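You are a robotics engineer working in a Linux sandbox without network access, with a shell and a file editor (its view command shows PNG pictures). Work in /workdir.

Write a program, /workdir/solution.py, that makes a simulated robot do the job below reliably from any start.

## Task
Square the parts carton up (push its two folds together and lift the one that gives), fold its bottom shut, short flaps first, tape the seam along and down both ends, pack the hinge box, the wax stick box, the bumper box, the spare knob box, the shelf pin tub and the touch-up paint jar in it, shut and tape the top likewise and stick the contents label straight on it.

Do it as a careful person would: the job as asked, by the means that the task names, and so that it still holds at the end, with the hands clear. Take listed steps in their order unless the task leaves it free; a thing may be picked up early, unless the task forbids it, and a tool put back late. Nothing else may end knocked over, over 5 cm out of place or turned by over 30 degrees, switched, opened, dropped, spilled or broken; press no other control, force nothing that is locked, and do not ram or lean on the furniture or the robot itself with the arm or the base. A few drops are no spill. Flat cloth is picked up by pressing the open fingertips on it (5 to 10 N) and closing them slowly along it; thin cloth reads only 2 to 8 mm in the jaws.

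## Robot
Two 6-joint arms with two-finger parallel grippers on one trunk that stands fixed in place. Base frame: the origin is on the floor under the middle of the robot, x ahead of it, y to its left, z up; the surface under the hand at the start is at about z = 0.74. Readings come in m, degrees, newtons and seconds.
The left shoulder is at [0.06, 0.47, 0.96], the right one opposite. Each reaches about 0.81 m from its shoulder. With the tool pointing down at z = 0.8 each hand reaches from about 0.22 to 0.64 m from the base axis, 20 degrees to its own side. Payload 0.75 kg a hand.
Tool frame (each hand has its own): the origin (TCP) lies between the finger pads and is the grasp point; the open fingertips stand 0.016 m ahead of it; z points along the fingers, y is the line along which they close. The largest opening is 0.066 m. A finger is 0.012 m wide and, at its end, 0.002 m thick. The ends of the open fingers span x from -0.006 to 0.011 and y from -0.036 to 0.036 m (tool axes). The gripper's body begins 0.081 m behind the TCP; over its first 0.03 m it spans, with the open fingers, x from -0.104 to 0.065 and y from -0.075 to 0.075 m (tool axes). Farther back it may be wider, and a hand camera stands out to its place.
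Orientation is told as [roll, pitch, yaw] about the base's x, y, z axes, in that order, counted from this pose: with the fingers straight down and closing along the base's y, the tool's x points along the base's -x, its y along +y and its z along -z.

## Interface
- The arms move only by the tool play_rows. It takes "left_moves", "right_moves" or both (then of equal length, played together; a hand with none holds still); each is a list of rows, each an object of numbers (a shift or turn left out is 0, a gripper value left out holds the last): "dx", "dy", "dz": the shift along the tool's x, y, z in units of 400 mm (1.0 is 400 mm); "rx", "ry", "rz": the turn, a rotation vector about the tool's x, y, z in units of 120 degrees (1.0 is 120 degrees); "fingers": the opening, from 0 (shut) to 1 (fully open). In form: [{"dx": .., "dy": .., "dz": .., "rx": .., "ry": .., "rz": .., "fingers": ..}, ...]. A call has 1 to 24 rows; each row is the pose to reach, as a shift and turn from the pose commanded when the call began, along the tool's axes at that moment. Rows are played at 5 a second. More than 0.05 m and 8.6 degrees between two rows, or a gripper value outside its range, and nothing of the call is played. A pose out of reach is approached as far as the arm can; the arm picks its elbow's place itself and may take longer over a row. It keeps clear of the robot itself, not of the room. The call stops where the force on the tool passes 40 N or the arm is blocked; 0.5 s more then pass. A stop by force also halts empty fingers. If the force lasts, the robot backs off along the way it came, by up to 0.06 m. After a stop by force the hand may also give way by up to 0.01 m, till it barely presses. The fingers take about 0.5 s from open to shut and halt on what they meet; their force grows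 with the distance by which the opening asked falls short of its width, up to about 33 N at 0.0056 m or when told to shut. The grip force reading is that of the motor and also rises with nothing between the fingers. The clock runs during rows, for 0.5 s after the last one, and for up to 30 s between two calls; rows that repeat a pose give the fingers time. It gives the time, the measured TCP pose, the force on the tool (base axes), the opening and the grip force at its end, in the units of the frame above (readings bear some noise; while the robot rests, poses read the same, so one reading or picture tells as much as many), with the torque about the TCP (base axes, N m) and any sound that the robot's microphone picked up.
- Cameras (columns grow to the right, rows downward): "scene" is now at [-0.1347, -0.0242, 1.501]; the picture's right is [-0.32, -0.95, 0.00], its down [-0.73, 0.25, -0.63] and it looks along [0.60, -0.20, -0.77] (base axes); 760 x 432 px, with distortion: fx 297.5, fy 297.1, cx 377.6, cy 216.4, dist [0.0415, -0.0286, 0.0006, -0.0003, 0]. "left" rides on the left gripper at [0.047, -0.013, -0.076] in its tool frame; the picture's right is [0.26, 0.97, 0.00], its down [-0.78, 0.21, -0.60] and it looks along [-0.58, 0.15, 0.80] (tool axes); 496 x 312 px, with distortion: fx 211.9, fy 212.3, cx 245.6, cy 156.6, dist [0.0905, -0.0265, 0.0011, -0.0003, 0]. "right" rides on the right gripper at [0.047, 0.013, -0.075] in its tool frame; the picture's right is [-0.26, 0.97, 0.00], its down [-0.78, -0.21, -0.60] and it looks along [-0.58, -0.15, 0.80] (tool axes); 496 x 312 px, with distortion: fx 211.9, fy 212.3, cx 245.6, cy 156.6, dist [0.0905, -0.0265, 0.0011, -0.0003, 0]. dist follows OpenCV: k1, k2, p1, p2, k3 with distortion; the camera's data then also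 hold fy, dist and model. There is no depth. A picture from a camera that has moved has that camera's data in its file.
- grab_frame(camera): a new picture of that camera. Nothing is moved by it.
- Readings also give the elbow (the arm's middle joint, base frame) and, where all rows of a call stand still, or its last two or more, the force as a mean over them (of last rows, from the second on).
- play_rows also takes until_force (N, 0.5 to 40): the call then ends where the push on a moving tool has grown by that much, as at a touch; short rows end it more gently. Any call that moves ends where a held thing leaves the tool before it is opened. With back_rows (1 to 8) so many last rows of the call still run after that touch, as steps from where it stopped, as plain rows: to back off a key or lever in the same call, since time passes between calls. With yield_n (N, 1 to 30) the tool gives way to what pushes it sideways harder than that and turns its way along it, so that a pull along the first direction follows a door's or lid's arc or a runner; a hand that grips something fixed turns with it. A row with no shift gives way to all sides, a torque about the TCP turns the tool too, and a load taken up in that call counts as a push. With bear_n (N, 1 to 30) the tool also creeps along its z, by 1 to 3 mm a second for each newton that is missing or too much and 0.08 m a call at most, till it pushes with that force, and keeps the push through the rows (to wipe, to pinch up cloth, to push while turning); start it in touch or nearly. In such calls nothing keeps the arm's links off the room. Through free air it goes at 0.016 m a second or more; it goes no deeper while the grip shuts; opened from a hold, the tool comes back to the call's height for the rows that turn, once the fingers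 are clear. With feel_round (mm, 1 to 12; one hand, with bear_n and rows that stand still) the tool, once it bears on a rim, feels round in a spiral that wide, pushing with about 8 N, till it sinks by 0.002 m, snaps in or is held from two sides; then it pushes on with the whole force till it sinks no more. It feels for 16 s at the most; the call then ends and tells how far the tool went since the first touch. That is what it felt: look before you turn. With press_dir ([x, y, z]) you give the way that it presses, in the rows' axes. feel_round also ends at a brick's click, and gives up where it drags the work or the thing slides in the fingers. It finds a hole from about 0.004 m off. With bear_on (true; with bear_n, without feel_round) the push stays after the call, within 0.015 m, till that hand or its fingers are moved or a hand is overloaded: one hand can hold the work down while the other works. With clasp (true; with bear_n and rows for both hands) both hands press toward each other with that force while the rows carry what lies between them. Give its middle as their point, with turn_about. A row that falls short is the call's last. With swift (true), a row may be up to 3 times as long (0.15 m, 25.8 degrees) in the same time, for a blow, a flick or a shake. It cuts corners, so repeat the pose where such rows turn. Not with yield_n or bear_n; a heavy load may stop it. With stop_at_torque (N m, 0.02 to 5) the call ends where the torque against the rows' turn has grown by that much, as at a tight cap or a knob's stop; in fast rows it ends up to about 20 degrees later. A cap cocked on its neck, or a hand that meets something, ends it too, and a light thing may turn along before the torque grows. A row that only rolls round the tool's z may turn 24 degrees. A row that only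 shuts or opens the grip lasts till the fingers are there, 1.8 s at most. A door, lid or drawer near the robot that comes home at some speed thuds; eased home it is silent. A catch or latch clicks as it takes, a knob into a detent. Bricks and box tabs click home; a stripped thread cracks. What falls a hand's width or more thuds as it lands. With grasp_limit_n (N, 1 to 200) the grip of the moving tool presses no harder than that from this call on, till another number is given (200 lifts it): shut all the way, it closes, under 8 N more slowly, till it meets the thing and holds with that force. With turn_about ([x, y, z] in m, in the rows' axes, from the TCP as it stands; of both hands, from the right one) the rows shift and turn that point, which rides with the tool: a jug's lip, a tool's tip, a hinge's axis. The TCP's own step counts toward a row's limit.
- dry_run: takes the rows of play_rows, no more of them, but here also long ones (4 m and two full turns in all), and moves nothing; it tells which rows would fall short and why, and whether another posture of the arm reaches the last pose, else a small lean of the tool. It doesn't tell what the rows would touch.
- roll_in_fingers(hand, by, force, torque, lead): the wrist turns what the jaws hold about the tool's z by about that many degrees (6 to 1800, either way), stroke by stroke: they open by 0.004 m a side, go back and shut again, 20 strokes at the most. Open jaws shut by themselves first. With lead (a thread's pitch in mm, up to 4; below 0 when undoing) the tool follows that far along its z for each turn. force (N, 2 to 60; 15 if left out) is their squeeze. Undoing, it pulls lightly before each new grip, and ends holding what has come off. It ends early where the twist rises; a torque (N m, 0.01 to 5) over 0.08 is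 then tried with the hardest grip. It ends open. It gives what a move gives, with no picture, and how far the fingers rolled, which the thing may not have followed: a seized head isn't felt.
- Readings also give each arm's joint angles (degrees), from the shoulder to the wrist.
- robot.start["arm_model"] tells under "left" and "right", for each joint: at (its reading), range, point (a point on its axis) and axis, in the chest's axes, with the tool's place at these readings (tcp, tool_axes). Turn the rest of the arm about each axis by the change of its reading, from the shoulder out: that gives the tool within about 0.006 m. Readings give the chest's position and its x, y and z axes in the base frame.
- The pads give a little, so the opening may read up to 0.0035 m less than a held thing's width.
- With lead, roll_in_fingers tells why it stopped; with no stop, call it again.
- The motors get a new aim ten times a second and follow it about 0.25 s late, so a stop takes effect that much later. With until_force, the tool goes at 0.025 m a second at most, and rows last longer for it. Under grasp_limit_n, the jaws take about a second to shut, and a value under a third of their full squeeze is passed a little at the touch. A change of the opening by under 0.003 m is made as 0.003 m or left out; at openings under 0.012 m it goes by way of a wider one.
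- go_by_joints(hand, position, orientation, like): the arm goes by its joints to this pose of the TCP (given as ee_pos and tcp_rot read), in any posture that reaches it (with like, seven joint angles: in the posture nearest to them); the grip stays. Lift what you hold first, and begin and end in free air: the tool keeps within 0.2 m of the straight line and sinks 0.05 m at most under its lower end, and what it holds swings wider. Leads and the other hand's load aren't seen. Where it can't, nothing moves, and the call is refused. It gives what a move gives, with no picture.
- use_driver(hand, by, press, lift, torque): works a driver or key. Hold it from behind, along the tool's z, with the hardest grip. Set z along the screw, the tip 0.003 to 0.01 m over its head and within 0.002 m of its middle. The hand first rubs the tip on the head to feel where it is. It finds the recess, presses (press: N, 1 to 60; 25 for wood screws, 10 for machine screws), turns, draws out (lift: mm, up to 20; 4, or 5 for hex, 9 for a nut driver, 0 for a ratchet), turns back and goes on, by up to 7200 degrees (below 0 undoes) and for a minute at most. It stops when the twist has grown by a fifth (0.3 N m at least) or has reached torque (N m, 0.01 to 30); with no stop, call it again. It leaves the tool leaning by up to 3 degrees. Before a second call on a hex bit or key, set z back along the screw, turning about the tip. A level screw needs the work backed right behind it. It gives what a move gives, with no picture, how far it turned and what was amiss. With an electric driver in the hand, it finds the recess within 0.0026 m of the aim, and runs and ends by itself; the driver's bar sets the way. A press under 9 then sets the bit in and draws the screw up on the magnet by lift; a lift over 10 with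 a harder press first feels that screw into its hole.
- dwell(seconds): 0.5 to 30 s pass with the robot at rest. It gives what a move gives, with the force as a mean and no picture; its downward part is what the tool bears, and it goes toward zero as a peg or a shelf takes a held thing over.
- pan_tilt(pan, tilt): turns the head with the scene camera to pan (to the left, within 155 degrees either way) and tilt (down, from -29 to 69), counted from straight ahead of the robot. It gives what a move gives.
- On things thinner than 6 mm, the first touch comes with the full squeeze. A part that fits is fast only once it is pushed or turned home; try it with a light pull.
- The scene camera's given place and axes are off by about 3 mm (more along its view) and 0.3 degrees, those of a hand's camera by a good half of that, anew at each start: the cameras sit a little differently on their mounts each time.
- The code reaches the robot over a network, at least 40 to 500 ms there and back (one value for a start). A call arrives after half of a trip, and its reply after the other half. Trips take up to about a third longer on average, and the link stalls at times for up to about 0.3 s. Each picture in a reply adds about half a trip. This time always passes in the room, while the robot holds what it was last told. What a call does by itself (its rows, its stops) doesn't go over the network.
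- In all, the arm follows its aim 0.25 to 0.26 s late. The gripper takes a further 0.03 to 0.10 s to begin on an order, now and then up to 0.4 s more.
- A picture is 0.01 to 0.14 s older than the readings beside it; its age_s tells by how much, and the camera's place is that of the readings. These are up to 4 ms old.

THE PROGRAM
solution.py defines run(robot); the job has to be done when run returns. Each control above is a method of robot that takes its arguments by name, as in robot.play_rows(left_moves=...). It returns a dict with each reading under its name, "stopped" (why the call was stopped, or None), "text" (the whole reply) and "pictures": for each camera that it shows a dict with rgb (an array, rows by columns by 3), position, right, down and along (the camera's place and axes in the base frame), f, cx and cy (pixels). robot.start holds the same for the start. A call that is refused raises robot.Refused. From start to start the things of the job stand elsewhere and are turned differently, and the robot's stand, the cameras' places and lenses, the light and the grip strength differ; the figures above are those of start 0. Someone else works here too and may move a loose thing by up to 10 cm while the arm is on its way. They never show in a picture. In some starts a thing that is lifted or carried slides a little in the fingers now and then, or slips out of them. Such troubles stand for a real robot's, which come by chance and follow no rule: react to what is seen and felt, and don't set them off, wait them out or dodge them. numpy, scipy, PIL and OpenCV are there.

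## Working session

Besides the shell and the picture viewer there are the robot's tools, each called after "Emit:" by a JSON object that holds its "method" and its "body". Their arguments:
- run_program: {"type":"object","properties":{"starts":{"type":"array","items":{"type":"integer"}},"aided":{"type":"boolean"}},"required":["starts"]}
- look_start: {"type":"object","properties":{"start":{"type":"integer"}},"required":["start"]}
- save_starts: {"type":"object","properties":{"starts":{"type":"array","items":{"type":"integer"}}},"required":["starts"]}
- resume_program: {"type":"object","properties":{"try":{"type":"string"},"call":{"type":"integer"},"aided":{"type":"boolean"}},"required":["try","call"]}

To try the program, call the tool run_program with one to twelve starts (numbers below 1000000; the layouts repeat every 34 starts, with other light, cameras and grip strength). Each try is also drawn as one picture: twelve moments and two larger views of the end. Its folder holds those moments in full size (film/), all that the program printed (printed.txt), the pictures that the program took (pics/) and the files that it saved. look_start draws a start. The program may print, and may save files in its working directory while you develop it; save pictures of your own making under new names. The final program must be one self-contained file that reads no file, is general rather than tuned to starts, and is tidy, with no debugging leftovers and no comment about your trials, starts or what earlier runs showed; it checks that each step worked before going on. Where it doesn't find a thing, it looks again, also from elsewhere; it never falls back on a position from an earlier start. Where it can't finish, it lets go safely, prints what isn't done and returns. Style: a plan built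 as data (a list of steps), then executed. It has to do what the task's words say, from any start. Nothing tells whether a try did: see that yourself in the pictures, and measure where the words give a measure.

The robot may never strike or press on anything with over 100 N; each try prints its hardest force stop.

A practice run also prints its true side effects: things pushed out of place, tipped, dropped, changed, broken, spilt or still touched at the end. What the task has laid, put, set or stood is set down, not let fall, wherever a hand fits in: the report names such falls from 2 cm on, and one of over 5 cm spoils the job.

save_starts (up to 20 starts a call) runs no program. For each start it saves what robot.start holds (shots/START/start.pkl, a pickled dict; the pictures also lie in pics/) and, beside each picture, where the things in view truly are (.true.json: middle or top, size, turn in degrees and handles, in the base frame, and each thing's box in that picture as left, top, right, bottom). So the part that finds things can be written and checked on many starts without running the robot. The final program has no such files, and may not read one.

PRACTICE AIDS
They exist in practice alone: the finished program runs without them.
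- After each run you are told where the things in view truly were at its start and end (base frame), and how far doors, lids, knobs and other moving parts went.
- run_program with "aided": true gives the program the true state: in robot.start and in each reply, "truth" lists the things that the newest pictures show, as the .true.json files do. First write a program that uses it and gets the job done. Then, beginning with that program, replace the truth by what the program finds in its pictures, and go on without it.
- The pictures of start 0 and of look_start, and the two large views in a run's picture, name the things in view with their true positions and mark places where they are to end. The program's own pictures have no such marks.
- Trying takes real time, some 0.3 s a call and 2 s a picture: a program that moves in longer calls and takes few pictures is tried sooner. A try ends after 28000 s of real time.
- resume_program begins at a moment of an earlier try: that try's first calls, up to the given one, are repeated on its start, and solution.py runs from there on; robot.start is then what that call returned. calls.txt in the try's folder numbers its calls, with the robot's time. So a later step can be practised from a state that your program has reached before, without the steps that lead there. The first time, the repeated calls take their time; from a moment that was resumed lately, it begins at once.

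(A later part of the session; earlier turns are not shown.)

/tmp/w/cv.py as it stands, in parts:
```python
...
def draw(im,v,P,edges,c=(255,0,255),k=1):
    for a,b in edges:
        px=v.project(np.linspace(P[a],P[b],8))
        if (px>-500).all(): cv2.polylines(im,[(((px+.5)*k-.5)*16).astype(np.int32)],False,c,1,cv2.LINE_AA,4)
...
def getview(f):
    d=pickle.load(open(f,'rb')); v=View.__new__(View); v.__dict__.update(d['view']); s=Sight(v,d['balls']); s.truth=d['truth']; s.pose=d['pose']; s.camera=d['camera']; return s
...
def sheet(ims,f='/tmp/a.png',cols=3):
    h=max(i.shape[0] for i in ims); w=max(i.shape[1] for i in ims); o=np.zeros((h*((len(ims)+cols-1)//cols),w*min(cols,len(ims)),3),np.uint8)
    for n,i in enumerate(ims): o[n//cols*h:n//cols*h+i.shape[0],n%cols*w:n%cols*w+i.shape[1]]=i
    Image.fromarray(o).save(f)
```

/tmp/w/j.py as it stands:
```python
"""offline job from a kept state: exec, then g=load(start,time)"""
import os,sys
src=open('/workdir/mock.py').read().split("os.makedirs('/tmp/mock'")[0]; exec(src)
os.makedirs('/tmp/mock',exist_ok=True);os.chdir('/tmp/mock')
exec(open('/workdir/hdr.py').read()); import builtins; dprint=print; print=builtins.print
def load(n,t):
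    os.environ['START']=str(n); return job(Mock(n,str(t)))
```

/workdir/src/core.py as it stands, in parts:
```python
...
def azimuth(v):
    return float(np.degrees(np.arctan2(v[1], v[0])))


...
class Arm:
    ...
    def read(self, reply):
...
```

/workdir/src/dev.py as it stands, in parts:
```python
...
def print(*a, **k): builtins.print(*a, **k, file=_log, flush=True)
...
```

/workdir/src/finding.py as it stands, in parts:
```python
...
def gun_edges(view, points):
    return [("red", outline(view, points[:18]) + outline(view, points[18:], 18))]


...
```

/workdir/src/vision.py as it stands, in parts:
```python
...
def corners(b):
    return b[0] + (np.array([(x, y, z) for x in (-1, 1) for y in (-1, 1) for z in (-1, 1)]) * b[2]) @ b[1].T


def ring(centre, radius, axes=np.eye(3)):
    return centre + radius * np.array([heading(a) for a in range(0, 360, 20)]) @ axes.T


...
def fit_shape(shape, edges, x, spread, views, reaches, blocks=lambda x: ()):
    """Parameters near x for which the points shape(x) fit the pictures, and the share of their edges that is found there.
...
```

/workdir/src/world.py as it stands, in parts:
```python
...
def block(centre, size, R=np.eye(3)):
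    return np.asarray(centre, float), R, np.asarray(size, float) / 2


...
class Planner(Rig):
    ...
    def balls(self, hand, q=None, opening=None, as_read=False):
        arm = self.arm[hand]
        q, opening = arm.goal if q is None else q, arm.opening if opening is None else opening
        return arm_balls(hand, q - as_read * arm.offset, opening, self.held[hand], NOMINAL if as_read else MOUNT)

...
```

Emit:
{"method": "run_program", "body": {"starts": [1,2,3,5], "aided": true}}

```text
start 1: the program ran to its end; ended at 428 s after 255 calls; force stops 0; side effects: none; picture: runs/082_start1/film.png
truly, at the start (base frame, m): parts carton middle [0.466, -0.309, 0.742], turned -62.0 degrees; hinge box middle [0.331, 0.101, 0.76], turned -93.0 degrees; parts carton inside top [0.427, -0.329, 0.828], turned -62.0 degrees; wax stick box middle [0.362, -0.093, 0.751], turned -116.0 degrees; bumper box middle [0.477, 0.041, 0.75], turned -142.0 degrees; spare knob box middle [0.464, -0.087, 0.76], turned 4.0 degrees; shelf pin tub middle [0.549, -0.093, 0.757], turned -83.0 degrees; touch-up paint jar middle [0.561, -0.023, 0.761], turned -80.0 degrees; contents label middle [0.592, 0.083, 0.815], turned -89.0 degrees; parts carton front bottom flap middle [0.383, -0.353, 0.742], turned to 0.0 degrees (shut 90.0, open 0.0); parts carton left bottom flap middle [0.37, -0.32, 0.749], turned to 0.0 degrees (shut 90.0, open 0.0); parts carton back bottom flap middle [0.463, -0.503, 0.752], turned to 0.0 degrees (shut 90.0, open 0.0); parts carton left wall middle [0.449, -0.277, 0.749], turned to 2.0 degrees (shut 90.0, open 0.0); parts carton back wall middle [0.546, -0.458, 0.752], turned to 178.0 degrees (shut 90.0, open 0.0); blue plug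 middle [0.506, 0.453, 0.747], turned -90.0 degrees; blue light lead middle [0.396, 0.405, 0.743]
truly, at the end (base frame, m): parts carton middle [0.466, -0.309, 0.742], turned -62.0 degrees; hinge box middle [0.331, 0.101, 0.76], turned -93.0 degrees; wax stick box middle [0.362, -0.093, 0.751], turned -116.0 degrees; bumper box middle [0.477, 0.041, 0.75], turned -142.0 degrees; spare knob box middle [0.464, -0.087, 0.76], turned 4.0 degrees; shelf pin tub middle [0.549, -0.093, 0.757], turned -83.0 degrees; touch-up paint jar middle [0.561, -0.023, 0.761], turned -80.0 degrees; contents label middle [0.592, 0.083, 0.815], turned -89.0 degrees; red tape gun middle [0.501, -0.704, 0.769], turned 9.0 degrees; parts carton right bottom flap middle [0.483, -0.532, 0.745], turned to -0.0 degrees (shut 90.0, open 0.0); parts carton back bottom flap middle [0.463, -0.503, 0.752], turned to 0.0 degrees (shut 90.0, open 0.0); parts carton back wall middle [0.546, -0.458, 0.752], turned to 178.0 degrees (shut 90.0, open 0.0); parts carton front bottom flap middle [0.383, -0.353, 0.742], turned to 0.0 degrees (shut 90.0, open 0.0); green light lead middle [0.396, 0.22, 0.743]; green plug middle [0.506, 0.268, 0.747], turned -90.0 degrees; parts carton left bottom flap middle [0.37, -0.32, 0.749], turned to 0.0 degrees (shut 90.0, open 0.0)
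truly, parts that move: parts carton front bottom flap turns from 90 (shut) to 0 (open) degrees: 0 at the start, 0 to 0 on the way, 0 at the end; parts carton left bottom flap turns from 90 (shut) to 0 (open) degrees: 0 at the start, 0 to 0 on the way, 0 at the end; parts carton back bottom flap turns from 90 (shut) to 0 (open) degrees: 0 at the start, 0 to 0 on the way, 0 at the end; parts carton left wall turns from 90 (shut) to 0 (open) degrees: 2 at the start, 2 to 2 on the way, 2 at the end; parts carton back wall turns from 90 (shut) to 0 (open) degrees: 178 at the start, 178 to 178 on the way, 178 at the end; parts carton left top flap turns from 90 (shut) to 0 (open) degrees: 0 at the start, 0 to 0 on the way, 0 at the end; parts carton front top flap turns from 90 (shut) to 0 (open) degrees: 0 at the start, 0 to 0 on the way, 0 at the end; parts carton right bottom flap turns from 90 (shut) to 0 (open) degrees: -0 at the start, -0 to -0 on the way, -0 at the end

start 2: the program ran to its end; ended at 379 s after 260 calls; force stops 0; side effects: none; picture: runs/082_start2/film.png
truly, at the start (base frame, m): parts carton middle [0.39, -0.347, 0.742], turned -68.0 degrees; hinge box middle [0.29, 0.003, 0.76], turned 63.0 degrees; parts carton inside top [0.349, -0.364, 0.828], turned -68.0 degrees; wax stick box middle [0.263, -0.143, 0.751], turned -90.0 degrees; bumper box middle [0.389, 0.055, 0.75], turned -90.0 degrees; spare knob box middle [0.537, -0.136, 0.76], turned -159.0 degrees; shelf pin tub middle [0.356, -0.123, 0.757], turned -175.0 degrees; touch-up paint jar middle [0.435, -0.099, 0.761], turned 123.0 degrees; contents label middle [0.551, 0.021, 0.815], turned -109.0 degrees; parts carton front bottom flap middle [0.303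, -0.383, 0.742], turned to 0.0 degrees (shut 90.0, open 0.0); parts carton left bottom flap middle [0.293, -0.349, 0.749], turned to 0.0 degrees (shut 90.0, open 0.0); parts carton back bottom flap middle [0.367, -0.54, 0.752], turned to 0.0 degrees (shut 90.0, open 0.0); parts carton left wall middle [0.377, -0.315, 0.749], turned to 2.0 degrees (shut 90.0, open 0.0); parts carton back wall middle [0.454, -0.504, 0.752], turned to 178.0 degrees (shut 90.0, open 0.0); green light lead middle [0.346, 0.17, 0.743]; green plug middle [0.456, 0.122, 0.747], turned -90.0 degrees
truly, at the end (base frame, m): parts carton middle [0.39, -0.347, 0.742], turned -68.0 degrees; hinge box middle [0.29, 0.003, 0.76], turned 63.0 degrees; parts carton inside top [0.349, -0.364, 0.828], turned -68.0 degrees; wax stick box middle [0.263, -0.143, 0.751], turned -90.0 degrees; bumper box middle [0.389, 0.055, 0.75], turned -90.0 degrees; spare knob box middle [0.537, -0.136, 0.76], turned -159.0 degrees; shelf pin tub middle [0.356, -0.123, 0.757], turned -175.0 degrees; touch-up paint jar middle [0.435, -0.099, 0.761], turned 123.0 degrees; contents label middle [0.551, 0.021, 0.815], turned -109.0 degrees; red tape gun middle [0.516, -0.713, 0.769], turned 19.0 degrees; parts carton right bottom flap middle [0.384, -0.571, 0.745], turned to -0.0 degrees (shut 90.0, open 0.0); parts carton right wall middle [0.468, -0.537, 0.745], turned to 2.0 degrees (shut 90.0, open 0.0); parts carton back bottom flap middle [0.367, -0.54, 0.752], turned to 0.0 degrees (shut 90.0, open 0.0); parts carton back wall middle [0.454, -0.504, 0.752], turned to 178.0 degrees (shut 90.0, open 0.0); parts carton back top flap middle [0.541, -0.469, 0.752], turned to 0.0 degrees (shut 90.0, open 0.0); green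 plug middle [0.456, 0.218, 0.747], turned -90.0 degrees
truly, parts that move: parts carton front bottom flap turns from 90 (shut) to 0 (open) degrees: 0 at the start, 0 to 0 on the way, 0 at the end; parts carton left bottom flap turns from 90 (shut) to 0 (open) degrees: 0 at the start, 0 to 0 on the way, 0 at the end; parts carton back bottom flap turns from 90 (shut) to 0 (open) degrees: 0 at the start, 0 to 0 on the way, 0 at the end; parts carton left wall turns from 90 (shut) to 0 (open) degrees: 2 at the start, 2 to 2 on the way, 2 at the end; parts carton back wall turns from 90 (shut) to 0 (open) degrees: 178 at the start, 178 to 178 on the way, 178 at the end; parts carton left top flap turns from 90 (shut) to 0 (open) degrees: 0 at the start, 0 to 0 on the way, 0 at the end; parts carton front top flap turns from 90 (shut) to 0 (open) degrees: 0 at the start, 0 to 0 on the way, 0 at the end; parts carton back top flap turns from 90 (shut) to 0 (open) degrees: 0 at the start, 0 to 0 on the way, 0 at the end

start 3: the program ran to its end; ended at 446 s after 255 calls; force stops 0; side effects: none; picture: runs/082_start3/film.png
truly, at the start (base frame, m): parts carton middle [0.449, -0.255, 0.742], turned -81.0 degrees; hinge box middle [0.359, 0.121, 0.76], turned 151.0 degrees; parts carton inside top [0.405, -0.262, 0.828], turned -81.0 degrees; wax stick box middle [0.354, -0.054, 0.751], turned -25.0 degrees; bumper box middle [0.462, 0.157, 0.75], turned 173.0 degrees; spare knob box middle [0.498, 0.023, 0.76], turned 178.0 degrees; shelf pin tub middle [0.567, 0.223, 0.757], turned -2.0 degrees; touch-up paint jar middle [0.418, 0.033, 0.761], turned 138.0 degrees; contents label middle [0.576, 0.072, 0.815], turned -94.0 degrees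; parts carton left bottom flap middle [0.354, -0.234, 0.749], turned to 0.0 degrees (shut 90.0, open 0.0); parts carton front bottom flap middle [0.356, -0.269, 0.742], turned to 0.0 degrees (shut 90.0, open 0.0); parts carton left wall middle [0.443, -0.22, 0.749], turned to 2.0 degrees (shut 90.0, open 0.0); parts carton back bottom flap middle [0.382, -0.437, 0.752], turned to 0.0 degrees (shut 90.0, open 0.0); parts carton left top flap middle [0.532, -0.206, 0.749], turned to 0.0 degrees (shut 90.0, open 0.0); parts carton back wall middle [0.475, -0.423, 0.752], turned to 178.0 degrees (shut 90.0, open 0.0); parts carton front top flap middle [0.541, -0.24, 0.742], turned to 0.0 degrees (shut 90.0, open 0.0)
truly, at the end (base frame, m): parts carton middle [0.449, -0.255, 0.742], turned -81.0 degrees; hinge box middle [0.359, 0.121, 0.76], turned 151.0 degrees; wax stick box middle [0.354, -0.054, 0.751], turned -25.0 degrees; bumper box middle [0.462, 0.157, 0.75], turned 173.0 degrees; spare knob box middle [0.498, 0.023, 0.76], turned 178.0 degrees; touch-up paint jar middle [0.418, 0.033, 0.761], turned 138.0 degrees; contents label middle [0.576, 0.072, 0.815], turned -94.0 degrees; red tape gun middle [0.638, -0.68, 0.769], turned 19.0 degrees; parts carton right top flap middle [0.569, -0.443, 0.745], turned to -0.0 degrees (shut 90.0, open 0.0); parts carton right wall middle [0.48, -0.458, 0.745], turned to 2.0 degrees (shut 90.0, open 0.0); parts carton back top flap middle [0.568, -0.408, 0.752], turned to 0.0 degrees (shut 90.0, open 0.0); parts carton back wall middle [0.475, -0.423, 0.752], turned to 178.0 degrees (shut 90.0, open 0.0); parts carton right bottom flap middle [0.391, -0.471, 0.745], turned to -0.0 degrees (shut 90.0, open 0.0); parts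 carton back bottom flap middle [0.382, -0.437, 0.752], turned to 0.0 degrees (shut 90.0, open 0.0); green light lead middle [0.396, 0.27, 0.743]; green plug middle [0.506, 0.222, 0.747], turned -90.0 degrees
truly, parts that move: parts carton left bottom flap turns from 90 (shut) to 0 (open) degrees: 0 at the start, 0 to 0 on the way, 0 at the end; parts carton front bottom flap turns from 90 (shut) to 0 (open) degrees: 0 at the start, 0 to 0 on the way, 0 at the end; parts carton left wall turns from 90 (shut) to 0 (open) degrees: 2 at the start, 2 to 2 on the way, 2 at the end; parts carton back bottom flap turns from 90 (shut) to 0 (open) degrees: 0 at the start, 0 to 0 on the way, 0 at the end; parts carton left top flap turns from 90 (shut) to 0 (open) degrees: 0 at the start, 0 to 0 on the way, 0 at the end; parts carton back wall turns from 90 (shut) to 0 (open) degrees: 178 at the start, 178 to 178 on the way, 178 at the end; parts carton front top flap turns from 90 (shut) to 0 (open) degrees: 0 at the start, 0 to 0 on the way, 0 at the end; parts carton right bottom flap turns from 90 (shut) to 0 (open) degrees: -0 at the start, -0 to -0 on the way, -0 at the end

start 5: the program crashed; ended at 164 s after 80 calls; force stops 0; side effects: none; picture: runs/082_start5/film.png
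truly, at the start (base frame, m): parts carton middle [0.435, -0.283, 0.742], turned -98.0 degrees; hinge box middle [0.349, 0.115, 0.76], turned 85.0 degrees; parts carton inside top [0.391, -0.276, 0.828], turned -98.0 degrees; wax stick box middle [0.358, -0.03, 0.751], turned 105.0 degrees; bumper box middle [0.633, 0.079, 0.75], turned 10.0 degrees; spare knob box middle [0.427, -0.01, 0.76], turned 77.0 degrees; shelf pin tub middle [0.508, 0.094, 0.757], turned 37.0 degrees; touch-up paint jar middle [0.442, 0.076, 0.761], turned 1.0 degrees; contents label middle [0.52, -0.04, 0.815], turned -107.0 degrees; parts carton left bottom flap middle [0.351, -0.235, 0.749], turned to 0.0 degrees (shut 90.0, open 0.0); parts carton front bottom flap middle [0.342, -0.269, 0.742], turned to 0.0 degrees (shut 90.0, open 0.0); parts carton left wall middle [0.44, -0.248, 0.749], turned to 2.0 degrees (shut 90.0, open 0.0); parts carton back bottom flap middle [0.318, -0.438, 0.752], turned to 0.0 degrees (shut 90.0, open 0.0); parts carton back wall middle [0.411, -0.451, 0.752], turned to 178.0 degrees (shut 90.0, open 0.0); parts carton left top flap middle [0.529, -0.261, 0.749], turned to 0.0 degrees (shut 90.0, open 0.0); green light lead middle [0.396, 0.22, 0.743]
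truly, at the end (base frame, m): parts carton middle [0.435, -0.283, 0.742], turned -98.0 degrees; hinge box middle [0.349, 0.115, 0.76], turned 85.0 degrees; parts carton inside top [0.391, -0.276, 0.828], turned -98.0 degrees; wax stick box middle [0.358, -0.03, 0.751], turned 105.0 degrees; bumper box middle [0.633, 0.079, 0.75], turned 10.0 degrees; spare knob box middle [0.427, -0.01, 0.76], turned 77.0 degrees; shelf pin tub middle [0.508, 0.094, 0.757], turned 37.0 degrees; touch-up paint jar middle [0.442, 0.076, 0.761], turned 1.0 degrees; contents label middle [0.52, -0.04, 0.815], turned -107.0 degrees; red tape gun middle [0.579, -0.659, 0.769], turned -15.0 degrees; parts carton right top flap middle [0.495, -0.498, 0.745], turned to -0.0 degrees (shut 90.0, open 0.0); parts carton back top flap middle [0.504, -0.464, 0.752], turned to 0.0 degrees (shut 90.0, open 0.0); parts carton right wall middle [0.406, -0.486, 0.745], turned to 2.0 degrees (shut 90.0, open 0.0); parts carton back wall middle [0.411, -0.451, 0.752], turned to 178.0 degrees (shut 90.0, open 0.0); blue light lead middle [0.396, 0.405, 0.743]; parts carton right bottom flap middle [0.317, -0.473, 0.745], turned to -0.0 degrees (shut 90.0, open 0.0)
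truly, parts that move: parts carton left bottom flap turns from 90 (shut) to 0 (open) degrees: 0 at the start, 0 to 0 on the way, 0 at the end; parts carton front bottom flap turns from 90 (shut) to 0 (open) degrees: 0 at the start, 0 to 0 on the way, 0 at the end; parts carton left wall turns from 90 (shut) to 0 (open) degrees: 2 at the start, 2 to 2 on the way, 2 at the end; parts carton back bottom flap turns from 90 (shut) to 0 (open) degrees: 0 at the start, 0 to 0 on the way, 0 at the end; parts carton back wall turns from 90 (shut) to 0 (open) degrees: 178 at the start, 178 to 178 on the way, 178 at the end; parts carton left top flap turns from 90 (shut) to 0 (open) degrees: 0 at the start, 0 to 0 on the way, 0 at the end; parts carton front top flap turns from 90 (shut) to 0 (open) degrees: 0 at the start, 0 to 0 on the way, 0 at the end; parts carton back top flap turns from 90 (shut) to 0 (open) degrees: 0 at the start, 0 to 0 on the way, 0 at the end
Traceback (most recent call last):
  File "solution.py", line 15, in run
    g.go(R,*at,step=.01); g.let_go(R); g.grip(R,.62); g.go(R,*above); g.things['gun']=g.gun.blocks()
    ~~~~^^^^^^^^^^^^^^^^
  File "core", line 366, in go
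  File "core", line 360, in trace
  File "core", line 169, in joints_along
<run_path>.OutOfReach: the right arm's joints cannot follow to [ 0.546 -0.677  0.793]
```

```bash
cd /workdir; for s in 1 2 3 5; do echo "=== $s"; cat runs/082_start$s/log.txt | tr '\n' ' ' | sed 's/-- /\n/g' | sed -E 's/#[0-9]+ see tape gun//g; s/ +/ /g; s/true//g' | cut -c1-230; echo; done
```

```text
=== 1
{'left': np.int64(7), 'right': np.int64(6), 'scene': np.int64(3)} [ 0.4793 -0.3435] [-2. 5.] -1 [0.84 1. ] 
0.066 0 0 [-5. 1.] 1 [0.76] [-5. 1.] 1 [0.73] 0.0218 32.8  [0.0585 0. 0.0002] [ 0. 0. -0.]  [0.0584 0. 0.0005] [ 0. -0.5 0. ] 
0.066 0.006 0 [-4. 0.] 1 [0.75] [-5. -0.] 1 [0.7] 0.0218 32.7  [0.0605 0. 0.0072] [-0. -0.2 -0. ]  [0.0606 0. 0.0074] [ 0. -1.1 -0. ] 
0.058 0 0 [-4. 0.] 1 [0.64] [-4. 0.] 1 [0.7] 0.0218 32.7  [0.0533 0. 0.0002] [-0. -0. -0.]  [0.0536 0. 0.0005] [ 0. -0.6 -0. ] 
0.058 0.006 0 [-4. 0.] 1 [0.74] [-5. -0.] 1 [0.72] 0.0218 33.2  [0.0549 0. 0.0059] [ 0. -0. -0.]  [0.0548 0. 0.0061] [ 0. -0.3 -0. ] 
0.058 0.012 0 [-4. 0.] 0 [0.59] [-5. -0.] 0 [0.72] 0.0218 33.3  [0.0541 0. 0.0145] [ 0. -0.1 -0. ]  [0.0536 0. 0.0143] [ 0. -1.8 -0. ] 
0.058 -0.006 0 [-4. -0.] 1 [0.67] [-5. -0.] 1 [0.67] 0.022 33.3  [ 0.0539 0. -0.0055] [ 0. -0.2 -0. ]  [ 0.0543 0. -0.0057] [ 0. -2.6 -0. ] 
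0.05 0.006 0 [-4. 0.] 1 [0.61] [-4. -0.] 0 [0.6] 0.0218 33.2  [0.0462 0. 0.0079] [ 0. -0.3 -0. ]  [0.0462 0. 0.0077] [ 0. -1.3 -0. ] 
0.05 0 0 [-4. 0.] 1 [0.53] [-5. 0.] 1 [0.67] 0.022 33.1  [ 0.0465 0. -0.0007] [-0. -0.1 -0. ]  [ 0.045 0. -0.0016] [-0. -5.6 -0. ] 
0.05 0 15 [-5. 1.] 0 [0.63] [-4. -0.] 1 [0.54] 0.0218 32.7  [0.045 0. 0.0012] [ -0. -14.8 -0. ]  [0.0453 0. 0.0012] [ -0. -17.5 -0. ] 
0.05 0 -15 [1. 2.] 1 [0.79] [-4. 0.] 1 [0.59] 0.0216 32.9  [0.0456 0. 0.0003] [-0. 15.1 0. ]  [0.045 0. 0.0009] [ 0. 12.1 0. ] 
0.05 0 35 [-5. 1.] 0 [0.59] [-5. -0.] 1 [0.66] 0.0218 33.0  [0.0468 0. 0.0019] [ 0. -35.1 -0. ]  [0.0467 0. 0.0017] [ 0. -36. 0.] 
0.042 0.003 0 [1. 0.] -0 [0.62] [1. 1.] 0 [0.63] 0.0218 33.2  [0.0439 0. 0.0044] [ 0. 0.1 -0. ]  [0.0439 0. 0.0045] [ 0. -1.1 0. ] 
0.066 0.003 10 [-5. 1.] 0 [0.61] [-4. 0.] 0 [0.65] 0.0218 32.8  [0.0613 0. 0.0055] [ 0. -10. -0.]  [0.0606 0. 0.0052] [ -0. -10.7 0. ] 

=== 2
{'left': np.int64(7), 'right': np.int64(7), 'scene': np.int64(3)} [ 0.4306 -0.394 ] [-2. 3.] -1 [0.86 1. ] 
0.066 0 0 [-4. 1.] 0 [0.74] [-3. 0.] 0 [0.73] 0.0219 32.8  [0.0598 0. 0.0003] [0. 0. 0.]  [0.0598 0. 0.0002] [-0. -1.1 -0. ] 
0.066 0.006 0 [-4. 0.] 1 [0.74] [-4. 0.] 1 [0.71] 0.0216 32.9  [0.0608 0. 0.0069] [ 0. 0.2 -0. ]  [0.0605 0. 0.0065] [-0. -1.4 0. ] 
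0.058 0 0 [-3. 0.] 1 [0.67] [-3. -0.] 0 [0.73] 0.0216 33.5  [ 0.0547 0. -0.0002] [-0. 0.1 -0. ]  [ 0.0546 0. -0.0001] [ 0. -1.1 -0. ] 
0.058 0.006 0 [-3. 0.] 1 [0.74] [-3. -0.] 1 [0.73] 0.0216 33.2  [0.0542 0. 0.0045] [-0. 0.3 -0. ]  [0.054 0. 0.0043] [-0. -1.4 0. ] 
0.058 0.012 0 [-3. 1.] 0 [0.66] [-3. 1.] 0 [0.7] 0.0216 32.6  [0.0539 0. 0.0118] [-0. -0. -0.]  [0.0539 0. 0.012 ] [ 0. -1.6 0. ] 
0.058 -0.006 0 [-3. 1.] 0 [0.72] [-3. 1.] 0 [0.72] 0.0219 33.1  [ 0.0542 0. -0.0055] [-0. 0.2 -0. ]  [ 0.0531 0. -0.0053] [-0. -4.5 -0. ] 
0.05 0.006 0 [-3. 0.] 1 [0.67] [-3. -0.] 1 [0.62] 0.0216 32.8  [0.0462 0. 0.0061] [-0. 0.2 -0. ]  [0.0459 0. 0.0064] [ 0. -1.9 -0. ] 
0.05 0 0 [-3. 1.] 1 [0.58] [-3. 0.] 1 [0.67] 0.0216 32.7  [0.0471 0. 0.0006] [ 0. 0.1 -0. ]  [0.0466 0. 0.0006] [ 0. -2.1 -0. ] 
0.05 0 15 [-4. 1.] 0 [0.67] [-3. 0.] 1 [0.6] 0.0216 33.1  [ 0.046 0. -0.0003] [ -0. -14.9 -0. ]  [ 0.0459 0. -0.0011] [ 0. -16.9 -0. ] 
0.05 0 -15 [2. 2.] 1 [0.75] [-3. -0.] 1 [0.64] 0.0219 32.8  [ 0.0467 0. -0.0001] [-0. 15. 0.]  [ 0.0457 0. -0. ] [ 0. 10.4 -0. ] 
0.05 0 35 [-4. 1.] 0 [0.49] [-3. 0.] 1 [0.55] 0.0216 33.1  [ 0.0466 0. -0. ] [ 0. -35.1 -0. ]  [ 0.0465 0. -0.0002] [ 0. -36.9 -0. ] 
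0.042 0.003 0 [2. 2.] 0 [0.63] [-1. 1.] 0 [0.64] 0.0216 33.1  [0.0409 0. 0.0029] [-0. -0.1 -0. ]  [0.0408 0. 0.0027] [ 0. -2.9 -0. ] 
0.066 0.003 10 [-4. 0.] 0 [0.69] [-3. -0.] 1 [0.68] 0.0219 33.7  [0.0616 0. 0.0025] [ 0. -10. -0.]  [0.0615 0. 0.003 ] [ 0. -11.6 0. ] 

=== 3
{'left': np.int64(7), 'right': np.int64(7), 'scene': np.int64(3)} [ 0.4779 -0.2955] [0.85 1. ] 
0.066 0 0 [-6. -1.] -0 [0.7] [-6. -2.] -0 [0.74] 0.022 23.0  [0.0584 0. 0.0004] [-0. 0. -0.]  [0.0571 0. 0.0006] [ 0. -5.4 -0. ] 
0.066 0.006 0 [-7. -1.] 0 [0.68] [-7. -1.] 1 [0.76] 0.022 23.4  [0.0597 0. 0.0082] [-0. -0.2 -0. ]  [0.0584 0. 0.0074] [-0. -6. -0.] 
0.058 0 0 [-7. -0.] 0 [0.69] [-6. -1.] 0 [0.71] 0.022 22.8  [0.0515 0. 0.0017] [-0. -0.1 -0. ]  [0.0504 0. 0.0014] [ 0. -5.4 -0. ] 
0.058 0.006 0 [-6. -1.] 1 [0.67] [-6. -2.] 1 [0.8] 0.022 23.1  [0.0513 0. 0.0063] [-0. 0.1 -0. ]  [0.0504 0. 0.0063] [-0. -5.1 -0. ] 
0.058 0.012 0 [-7. -0.] 0 [0.65] [-7. -1.] 0 [0.74] 0.022 23.1  [0.0508 0. 0.0118] [ 0. 0.1 -0. ]  [0.05 0. 0.0113] [-0. -4.7 -0. ] 
0.058 -0.006 0 [-7. -1.] 0 [0.69] [-6. -1.] 1 [0.74] 0.022 23.1  [ 0.0516 0. -0.0063] [ 0. 0.1 -0. ]  [ 0.0509 0. -0.0067] [-0. -5.3 -0. ] 
0.05 0.006 0 [-6. -1.] 1 [0.58] [-6. -2.] 1 [0.64] 0.022 22.8  [0.0436 0. 0.0058] [-0. -0.1 -0. ]  [0.0428 0. 0.0058] [-0. -4.7 -0. ] 
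0.05 0 0 [-6. -1.] 1 [0.6] [-6. -2.] 1 [0.64] 0.022 22.7  [0.0442 0. 0.0009] [ 0. -0.2 -0. ]  [0.0432 0. 0.0005] [-0. -5.5 -0. ] 
0.05 0 15 [-8. -1.] -0 [0.74] [-7. -2.] 0 [0.72] 0.022 22.5  [ 0.0442 0. -0.0011] [ -0. -14.9 -0. ]  [ 0.0432 0. -0.0013] [ -0. -20.4 -0. ] 
0.05 0 -15 TROUBLE the right arm does not reach [ 0.578 -0.692 0.869] 
0.05 0 35 [-7. -1.] -1 [0.65] [-6. -2.] -0 [0.74] 0.022 23.5  [0.0431 0. 0.0009] [ -0. -34.9 0. ]  [ 0.0427 0. -0. ] [ 0. -40.1 0. ] 
0.042 0.003 0 [-2. 1.] -1 [0.67] [0. 0.] -1 [0.8] 0.022 23.0  [0.0427 0. 0.001 ] [-0. 0. -0.]  [0.0413 0. 0.0011] [-0. -4.6 -0. ] 
0.066 0.003 10 [-7. -1.] -0 [0.67] [-6. -2.] 0 [0.72] 0.022 23.2  [0.0586 0. 0.0027] [ -0. -10. -0.]  [0.0577 0. 0.0027] [ -0. -14.5 -0. ] 

=== 5
{'left': np.int64(7), 'right': np.int64(6), 'scene': np.int64(3)} [ 0.4787 -0.3468] [0.83 1. ] 
0.066 0 0 [-3. 1.] -8 [0.15] [-2. 8.] -15 [0.05] 0.0218 23.5  [ 0.0672 0. -0.0003] [ 0. -0.1 -0. ] >> 72 ['stopped in row 3 (right hand): the held thing left the tool; the commanded pose is now the measured one'] TROUBLE something
0.066 0.006 0 [ 0. -3.] -6 [0.13] TROUBLE the right arm's joints cannot follow to [ 0.546 -0.677 0.815] 
```

```bash
cd /workdir; cat > /tmp/w/gm.py <<'E'
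exec(open('/tmp/w/cv.py').read())
V=[]
for s in (1,2,3):
    for f in sorted(glob.glob(f'/workdir/runs/082_start{s}/views/*.pkl')):
        v=getview(f)
        if 'red tape gun' in v.truth and v.camera!='left' and int(f[-9:-5])>50: v.f_=f; V.append(v)
print(len(V), V[0].truth['red tape gun'])
def world(v,P):
    t=v.truth['red tape gun']; d=np.array(t['centre'])-t['handles'][0]; yaw=azimuth(d)-azimuth(vec(.0934,.017,0)); return vec(*t['handles'][0][:2],GUN_LEVEL)+P@rot(Z,yaw).T
ims=[]
for v in [V[i] for i in (1,2,3,28,29,34)]:
    P=world(v,GUN_RED); im=cv2.resize(v.rgb,None,fx=1,fy=1); 
    draw(im,v,P,gun_edges(v,P)[0][1],(0,255,0)); ims.append(im); print(v.f_)
sheet(ims)
E
python3 /tmp/w/gm.py
```

```text
116 {'name': 'red tape gun', 'centre': [0.473, -0.691, 0.769], 'size': [0.307, 0.125, 0.058], 'yaw': 7.0, 'tilt': 0, 'foot_top_z': [0.74, 0.798], 'handles': [[0.383, -0.721, 0.769]]}
/workdir/runs/082_start1/views/0066r.pkl
/workdir/runs/082_start1/views/0069r.pkl
/workdir/runs/082_start1/views/0073r.pkl
/workdir/runs/082_start1/views/0195r.pkl
/workdir/runs/082_start1/views/0198r.pkl
/workdir/runs/082_start1/views/0225r.pkl
```

View /tmp/a.png

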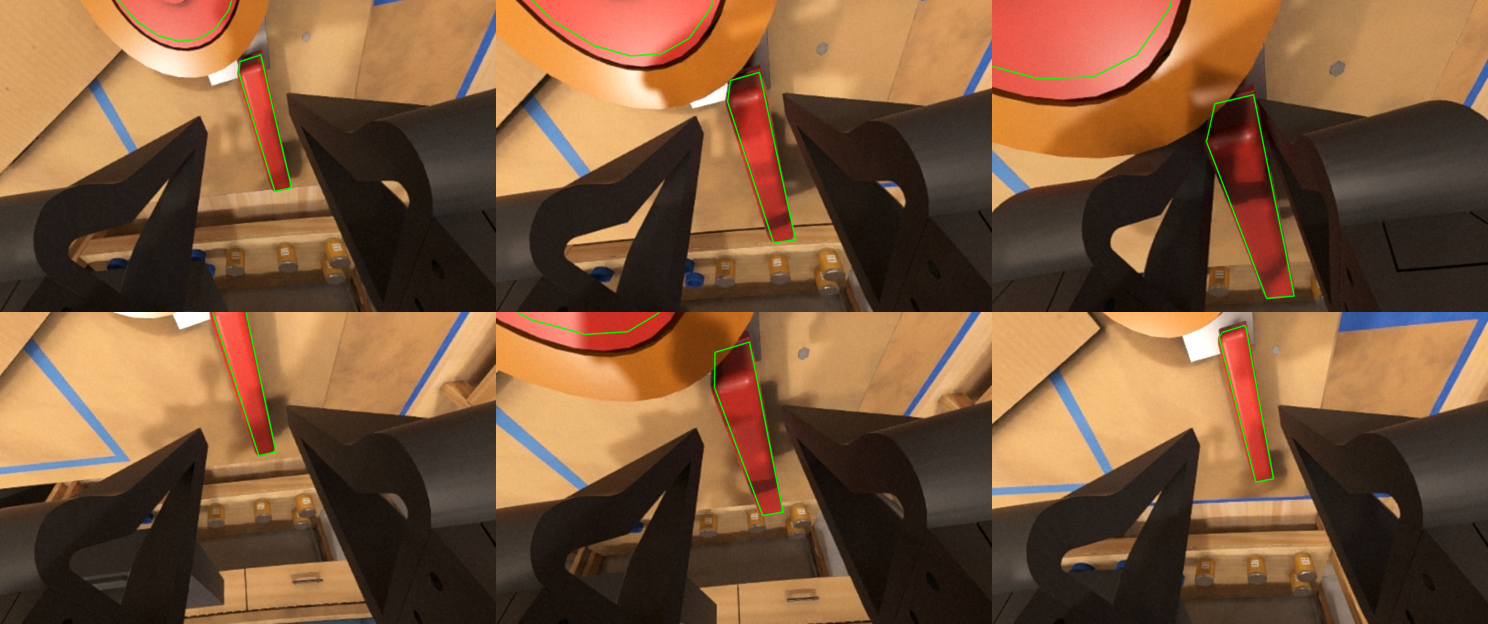

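```bash
cd /workdir; cat > /tmp/w/gm2.py <<'E'
exec(open('/tmp/w/gm.py').read().split("ims=[]")[0])
V=[v for v in V if v.truth['red tape gun']['tilt']==0]
def model(x): return np.vstack([ring(vec(*x[:3]),x[3]),corners(block((x[4],x[8],x[9]),x[5:8]))])
# bring all the views into the gun's frame
W=[]
for v in V[::2]:
    o=world(v,np.zeros(3)); A=(world(v,np.eye(3))-o).T
    v.p=A.T@(v.p-o); v.R=A.T@v.R; v.balls=[(v.balls[0]-o)@A,v.balls[1]]; W.append(v)
for f in glob.glob('/workdir/runs/07[59]*/views/*s.pkl')+glob.glob('/workdir/runs/074*/views/*s.pkl'):
    v=getview(f)
    if 'red tape gun' in v.truth and v.truth['red tape gun']['tilt']==0:
        o=world(v,np.zeros(3)); A=(world(v,np.eye(3))-o).T
        v.p=A.T@(v.p-o); v.R=A.T@v.R; v.balls=[(v.balls[0]-o)@A,v.balls[1]]; W.append(v)
print(len(W),sum(v.camera=='scene' for v in W))
x=[.1326,.0264,.0245,.036,.006,.126,.018,.032,0,.001]
for k in range(2):
    x,s=fit_shape(model,gun_edges,x,np.full(10,.003),W,(.008,.005,.003,.002)); print(x.round(4),s)
E
python3 /tmp/w/gm2.py
```

```text
116 {'name': 'red tape gun', 'centre': [0.473, -0.691, 0.769], 'size': [0.307, 0.125, 0.058], 'yaw': 7.0, 'tilt': 0, 'foot_top_z': [0.74, 0.798], 'handles': [[0.383, -0.721, 0.769]]}
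59 3
[ 0.1285  0.0288  0.0235  0.0361  0.0055  0.1254  0.0201  0.0408  0.0005 -0.0049] 0.5227950575202386
[ 0.1273  0.0286  0.0242  0.0353  0.0054  0.1253  0.0201  0.0429  0.0005 -0.006 ] 0.5417459310927922
```

```bash
cd /workdir; for r in 055 056 057; do echo "--- $r"; cat runs/${r}_start0/solution.py | tail -n +2; done; python3 - <<'E'
import json,glob
for n in range(20):
    T={}
    for f in glob.glob(f'/workdir/shots/{n}/pics/*.true.json'):
        d=json.load(open(f)); d=d if isinstance(d,list) else d.get('things',d)
        for t in d: T[t['name']]=t
    print(n, T.get('contents label',{}).get('centre'), T.get('contents label',{}).get('yaw'), [ (k[:12],T[k]['centre'][:2]) for k in T if 'lead' in k or 'gun' in k][:3])
E
```

```text
--- 055
exec(open('/workdir/src/steps0.py').read()); exec(open('/workdir/src/steps1.py').read())
def lab(g,tag=''):
    t=g.fresh.get('contents label'); f=g.fresh.get('label feeder'); print(g.n,tag,t and {k:v for k,v in t.items() if k not in('name','box')},f and f['centre'])
def run(robot):
    g,ex=resumed(robot); K=true_carton(g,(90,90)); h=L_
    g.view_from(R_,vec(.50,-.25,1.03),vec(.53,0,.83))
    R=aim(-65,14,90)
    if R[:,0]@X>0: R=aim(-65,14,-90)
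    P=tip(vec(.543,.018,.814),R)[0]
    g.make_ready(h,[(P-.06*R[:,2],R),(P,R)],.35); g.settle(h); g.look(h); g.go(h,P,step=.01); g.settle(h); show(g,h); lab(g); g.look(h); g.look(R_)
    print(g.grip(h,0)); lab(g,'grip'); g.look(h); g.look(R_); keep(g)
    g.go(h,P+vec(-.01,0,.02),step=.005); lab(g,'up'); show(g,h); g.look(R_)
    g.go(h,P+vec(-.03,0,.06),step=.01); lab(g,'up'); show(g,h); g.look(R_)
    g.go(h,P+vec(-.06,.03,.15),step=.02); lab(g,'up'); show(g,h); g.look(R_); g.look(h); g.look('scene'); keep(g)
--- 056
exec(open('/workdir/src/steps0.py').read()); exec(open('/workdir/src/steps1.py').read())
def lab(g,K,tag=''):
    t=g.fresh.get('contents label')
    if not t: print(g.n,tag,'unseen'); return
    c=np.array(t['centre'])-K.middle
    print(g.n,tag,f"u{c@K.along*1000:.0f} a{c@K.across*1000:.0f} z{c[2]*1000:.0f} yaw{wrap(t['yaw']+90-azimuth(K.along)):.0f} tilt{t['tilt']}",((np.array(t['foot_top_z'])-K.middle[2])*1000).round(),{k:v for k,v in t.items() if k not in('name','box','centre','size','yaw','tilt','foot_top_z')})
def run(robot):
    g,ex=resumed(robot); K=true_carton(g,(90,90)); h=L_; print(K.middle)
    sg=90 if aim(-65,14,90)[:,0]@X<0 else -90
    R=aim(azimuth(K.along)-65,8,sg)
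    def P(hh): return tip(K.at(-.047+.016*min(1,hh/.05)**2,.054,hh+.002),R)
    g.view_from(R_,vec(.36,-.30,1.06),K.at(0,.04))
    g.go(h,g.target(h)[0]+.06*Z)
    g.make_ready(h,[P(.09),P(.008)]); g.settle(h); g.look(R_); lab(g,K); show(g,h)
    for hh in (.06,.05,.04,.03,.02,.008):
        g.go(h,*P(hh),step=.005); lab(g,K,hh)
        if hh in(.05,.03,.008): g.look(R_)
    keep(g)
    g.grip(h,.15); lab(g,K,'open'); g.look(R_)
    for k in range(3):
        g.shift(h,-.012*R[:,2],step=.004); lab(g,K,'back'); g.look(R_)
    g.shift(h,-.04*R[:,2]+.04*Z); lab(g,K,'away'); g.look(R_); watch(g,1,3); lab(g,K); g.look('scene'); keep(g)
--- 057
exec(open('/workdir/src/steps0.py').read()); exec(open('/workdir/src/steps1.py').read())
def lab(g,K,tag=''):
    t=g.fresh.get('contents label')
    if not t: print(g.n,tag,'unseen'); return
    c=np.array(t['centre'])-K.middle
    print(g.n,tag,f"u{c@K.along*1000:.0f} a{c@K.across*1000:.0f} z{c[2]*1000:.0f} yaw{wrap(t['yaw']+90-azimuth(K.along)):.0f} tilt{t['tilt']}",((np.array(t['foot_top_z'])-K.middle[2])*1000).round(),{k:v for k,v in t.items() if k not in('name','box','centre','size','yaw','tilt','foot_top_z')})
def run(robot):
    g,ex=resumed(robot); K=true_carton(g,(90,90)); h=L_; print(K.middle)
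    R=g.target(h)[1]; Q=aim(azimuth(-K.along),55,0)
    def W(u,hh,f=0,a=.036): return (*tip(K.at(u,a,hh+.002),Q),-f*Z)
    g.make_ready(R_,[W(.03,.04),W(.03,0),W(-.05,0)],.7); g.settle(R_)
    g.trace({R_:[W(.03,.005),W(.03,0,8)]},step=.01); lab(g,K,'pressed'); show(g,R_)
    g.trace({R_:[W(0,0,10)]},step=.01); lab(g,K,'wiped'); show(g,R_); g.look(R_); g.look('scene')
    g.grip(h,.15); lab(g,K,'open')
    for k in range(4):
        g.shift(h,-.008*R[:,2],step=.004); lab(g,K,'back'); show(g,h); carton(g)
    g.look(R_); g.shift(h,-.05*R[:,2]+.04*Z); lab(g,K,'away'); g.look(R_); g.shift(h,-.05*R[:,2]+.04*Z); g.look(h)
    g.trace({R_:[W(-.05,0,8)]},step=.01); lab(g,K,'wiped'); carton(g); g.look(R_)
    g.trace({R_:[W(-.05,.05)]}); lab(g,K,'up'); g.look(R_);watch(g,1,3); lab(g,K); g.look('scene'); keep(g)
0 [0.59, 0.005, 0.815] -90.0 []
1 [0.592, 0.083, 0.815] -89.0 [('blue light l', [0.396, 0.405])]
2 [0.551, 0.021, 0.815] -109.0 [('green light ', [0.346, 0.17])]
3 [0.576, 0.072, 0.815] -94.0 []
4 [0.59, -0.045, 0.815] -90.0 [('green light ', [0.396, 0.17])]
5 [0.52, -0.04, 0.815] -107.0 [('green light ', [0.396, 0.22])]
6 [0.505, 0.017, 0.815] -95.0 [('green light ', [0.396, 0.22])]
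7 [0.601, 0.053, 0.815] -88.0 []
8 [0.594, 0.014, 0.815] -86.0 []
9 [0.641, 0.088, 0.815] -102.0 [('green light ', [0.396, 0.32])]
10 [0.628, 0.045, 0.815] -108.0 []
11 [0.644, 0.086, 0.815] -108.0 []
12 [0.593, 0.068, 0.815] -91.0 []
13 [0.59, 0.005, 0.815] -90.0 [('green light ', [0.396, 0.22])]
14 [0.588, 0.047, 0.815] -94.0 []
15 [0.59, 0.105, 0.815] -90.0 []
16 [0.563, 0.01, 0.815] -89.0 [('green light ', [0.396, 0.22])]
17 [0.597, 0.027, 0.815] -79.0 [('green light ', [0.396, 0.22])]
18 [0.568, -0.141, 0.815] -99.0 [('blue light l', [0.346, 0.305])]
19 [0.599, 0.057, 0.815] -80.0 [('green light ', [0.396, 0.32])]
```

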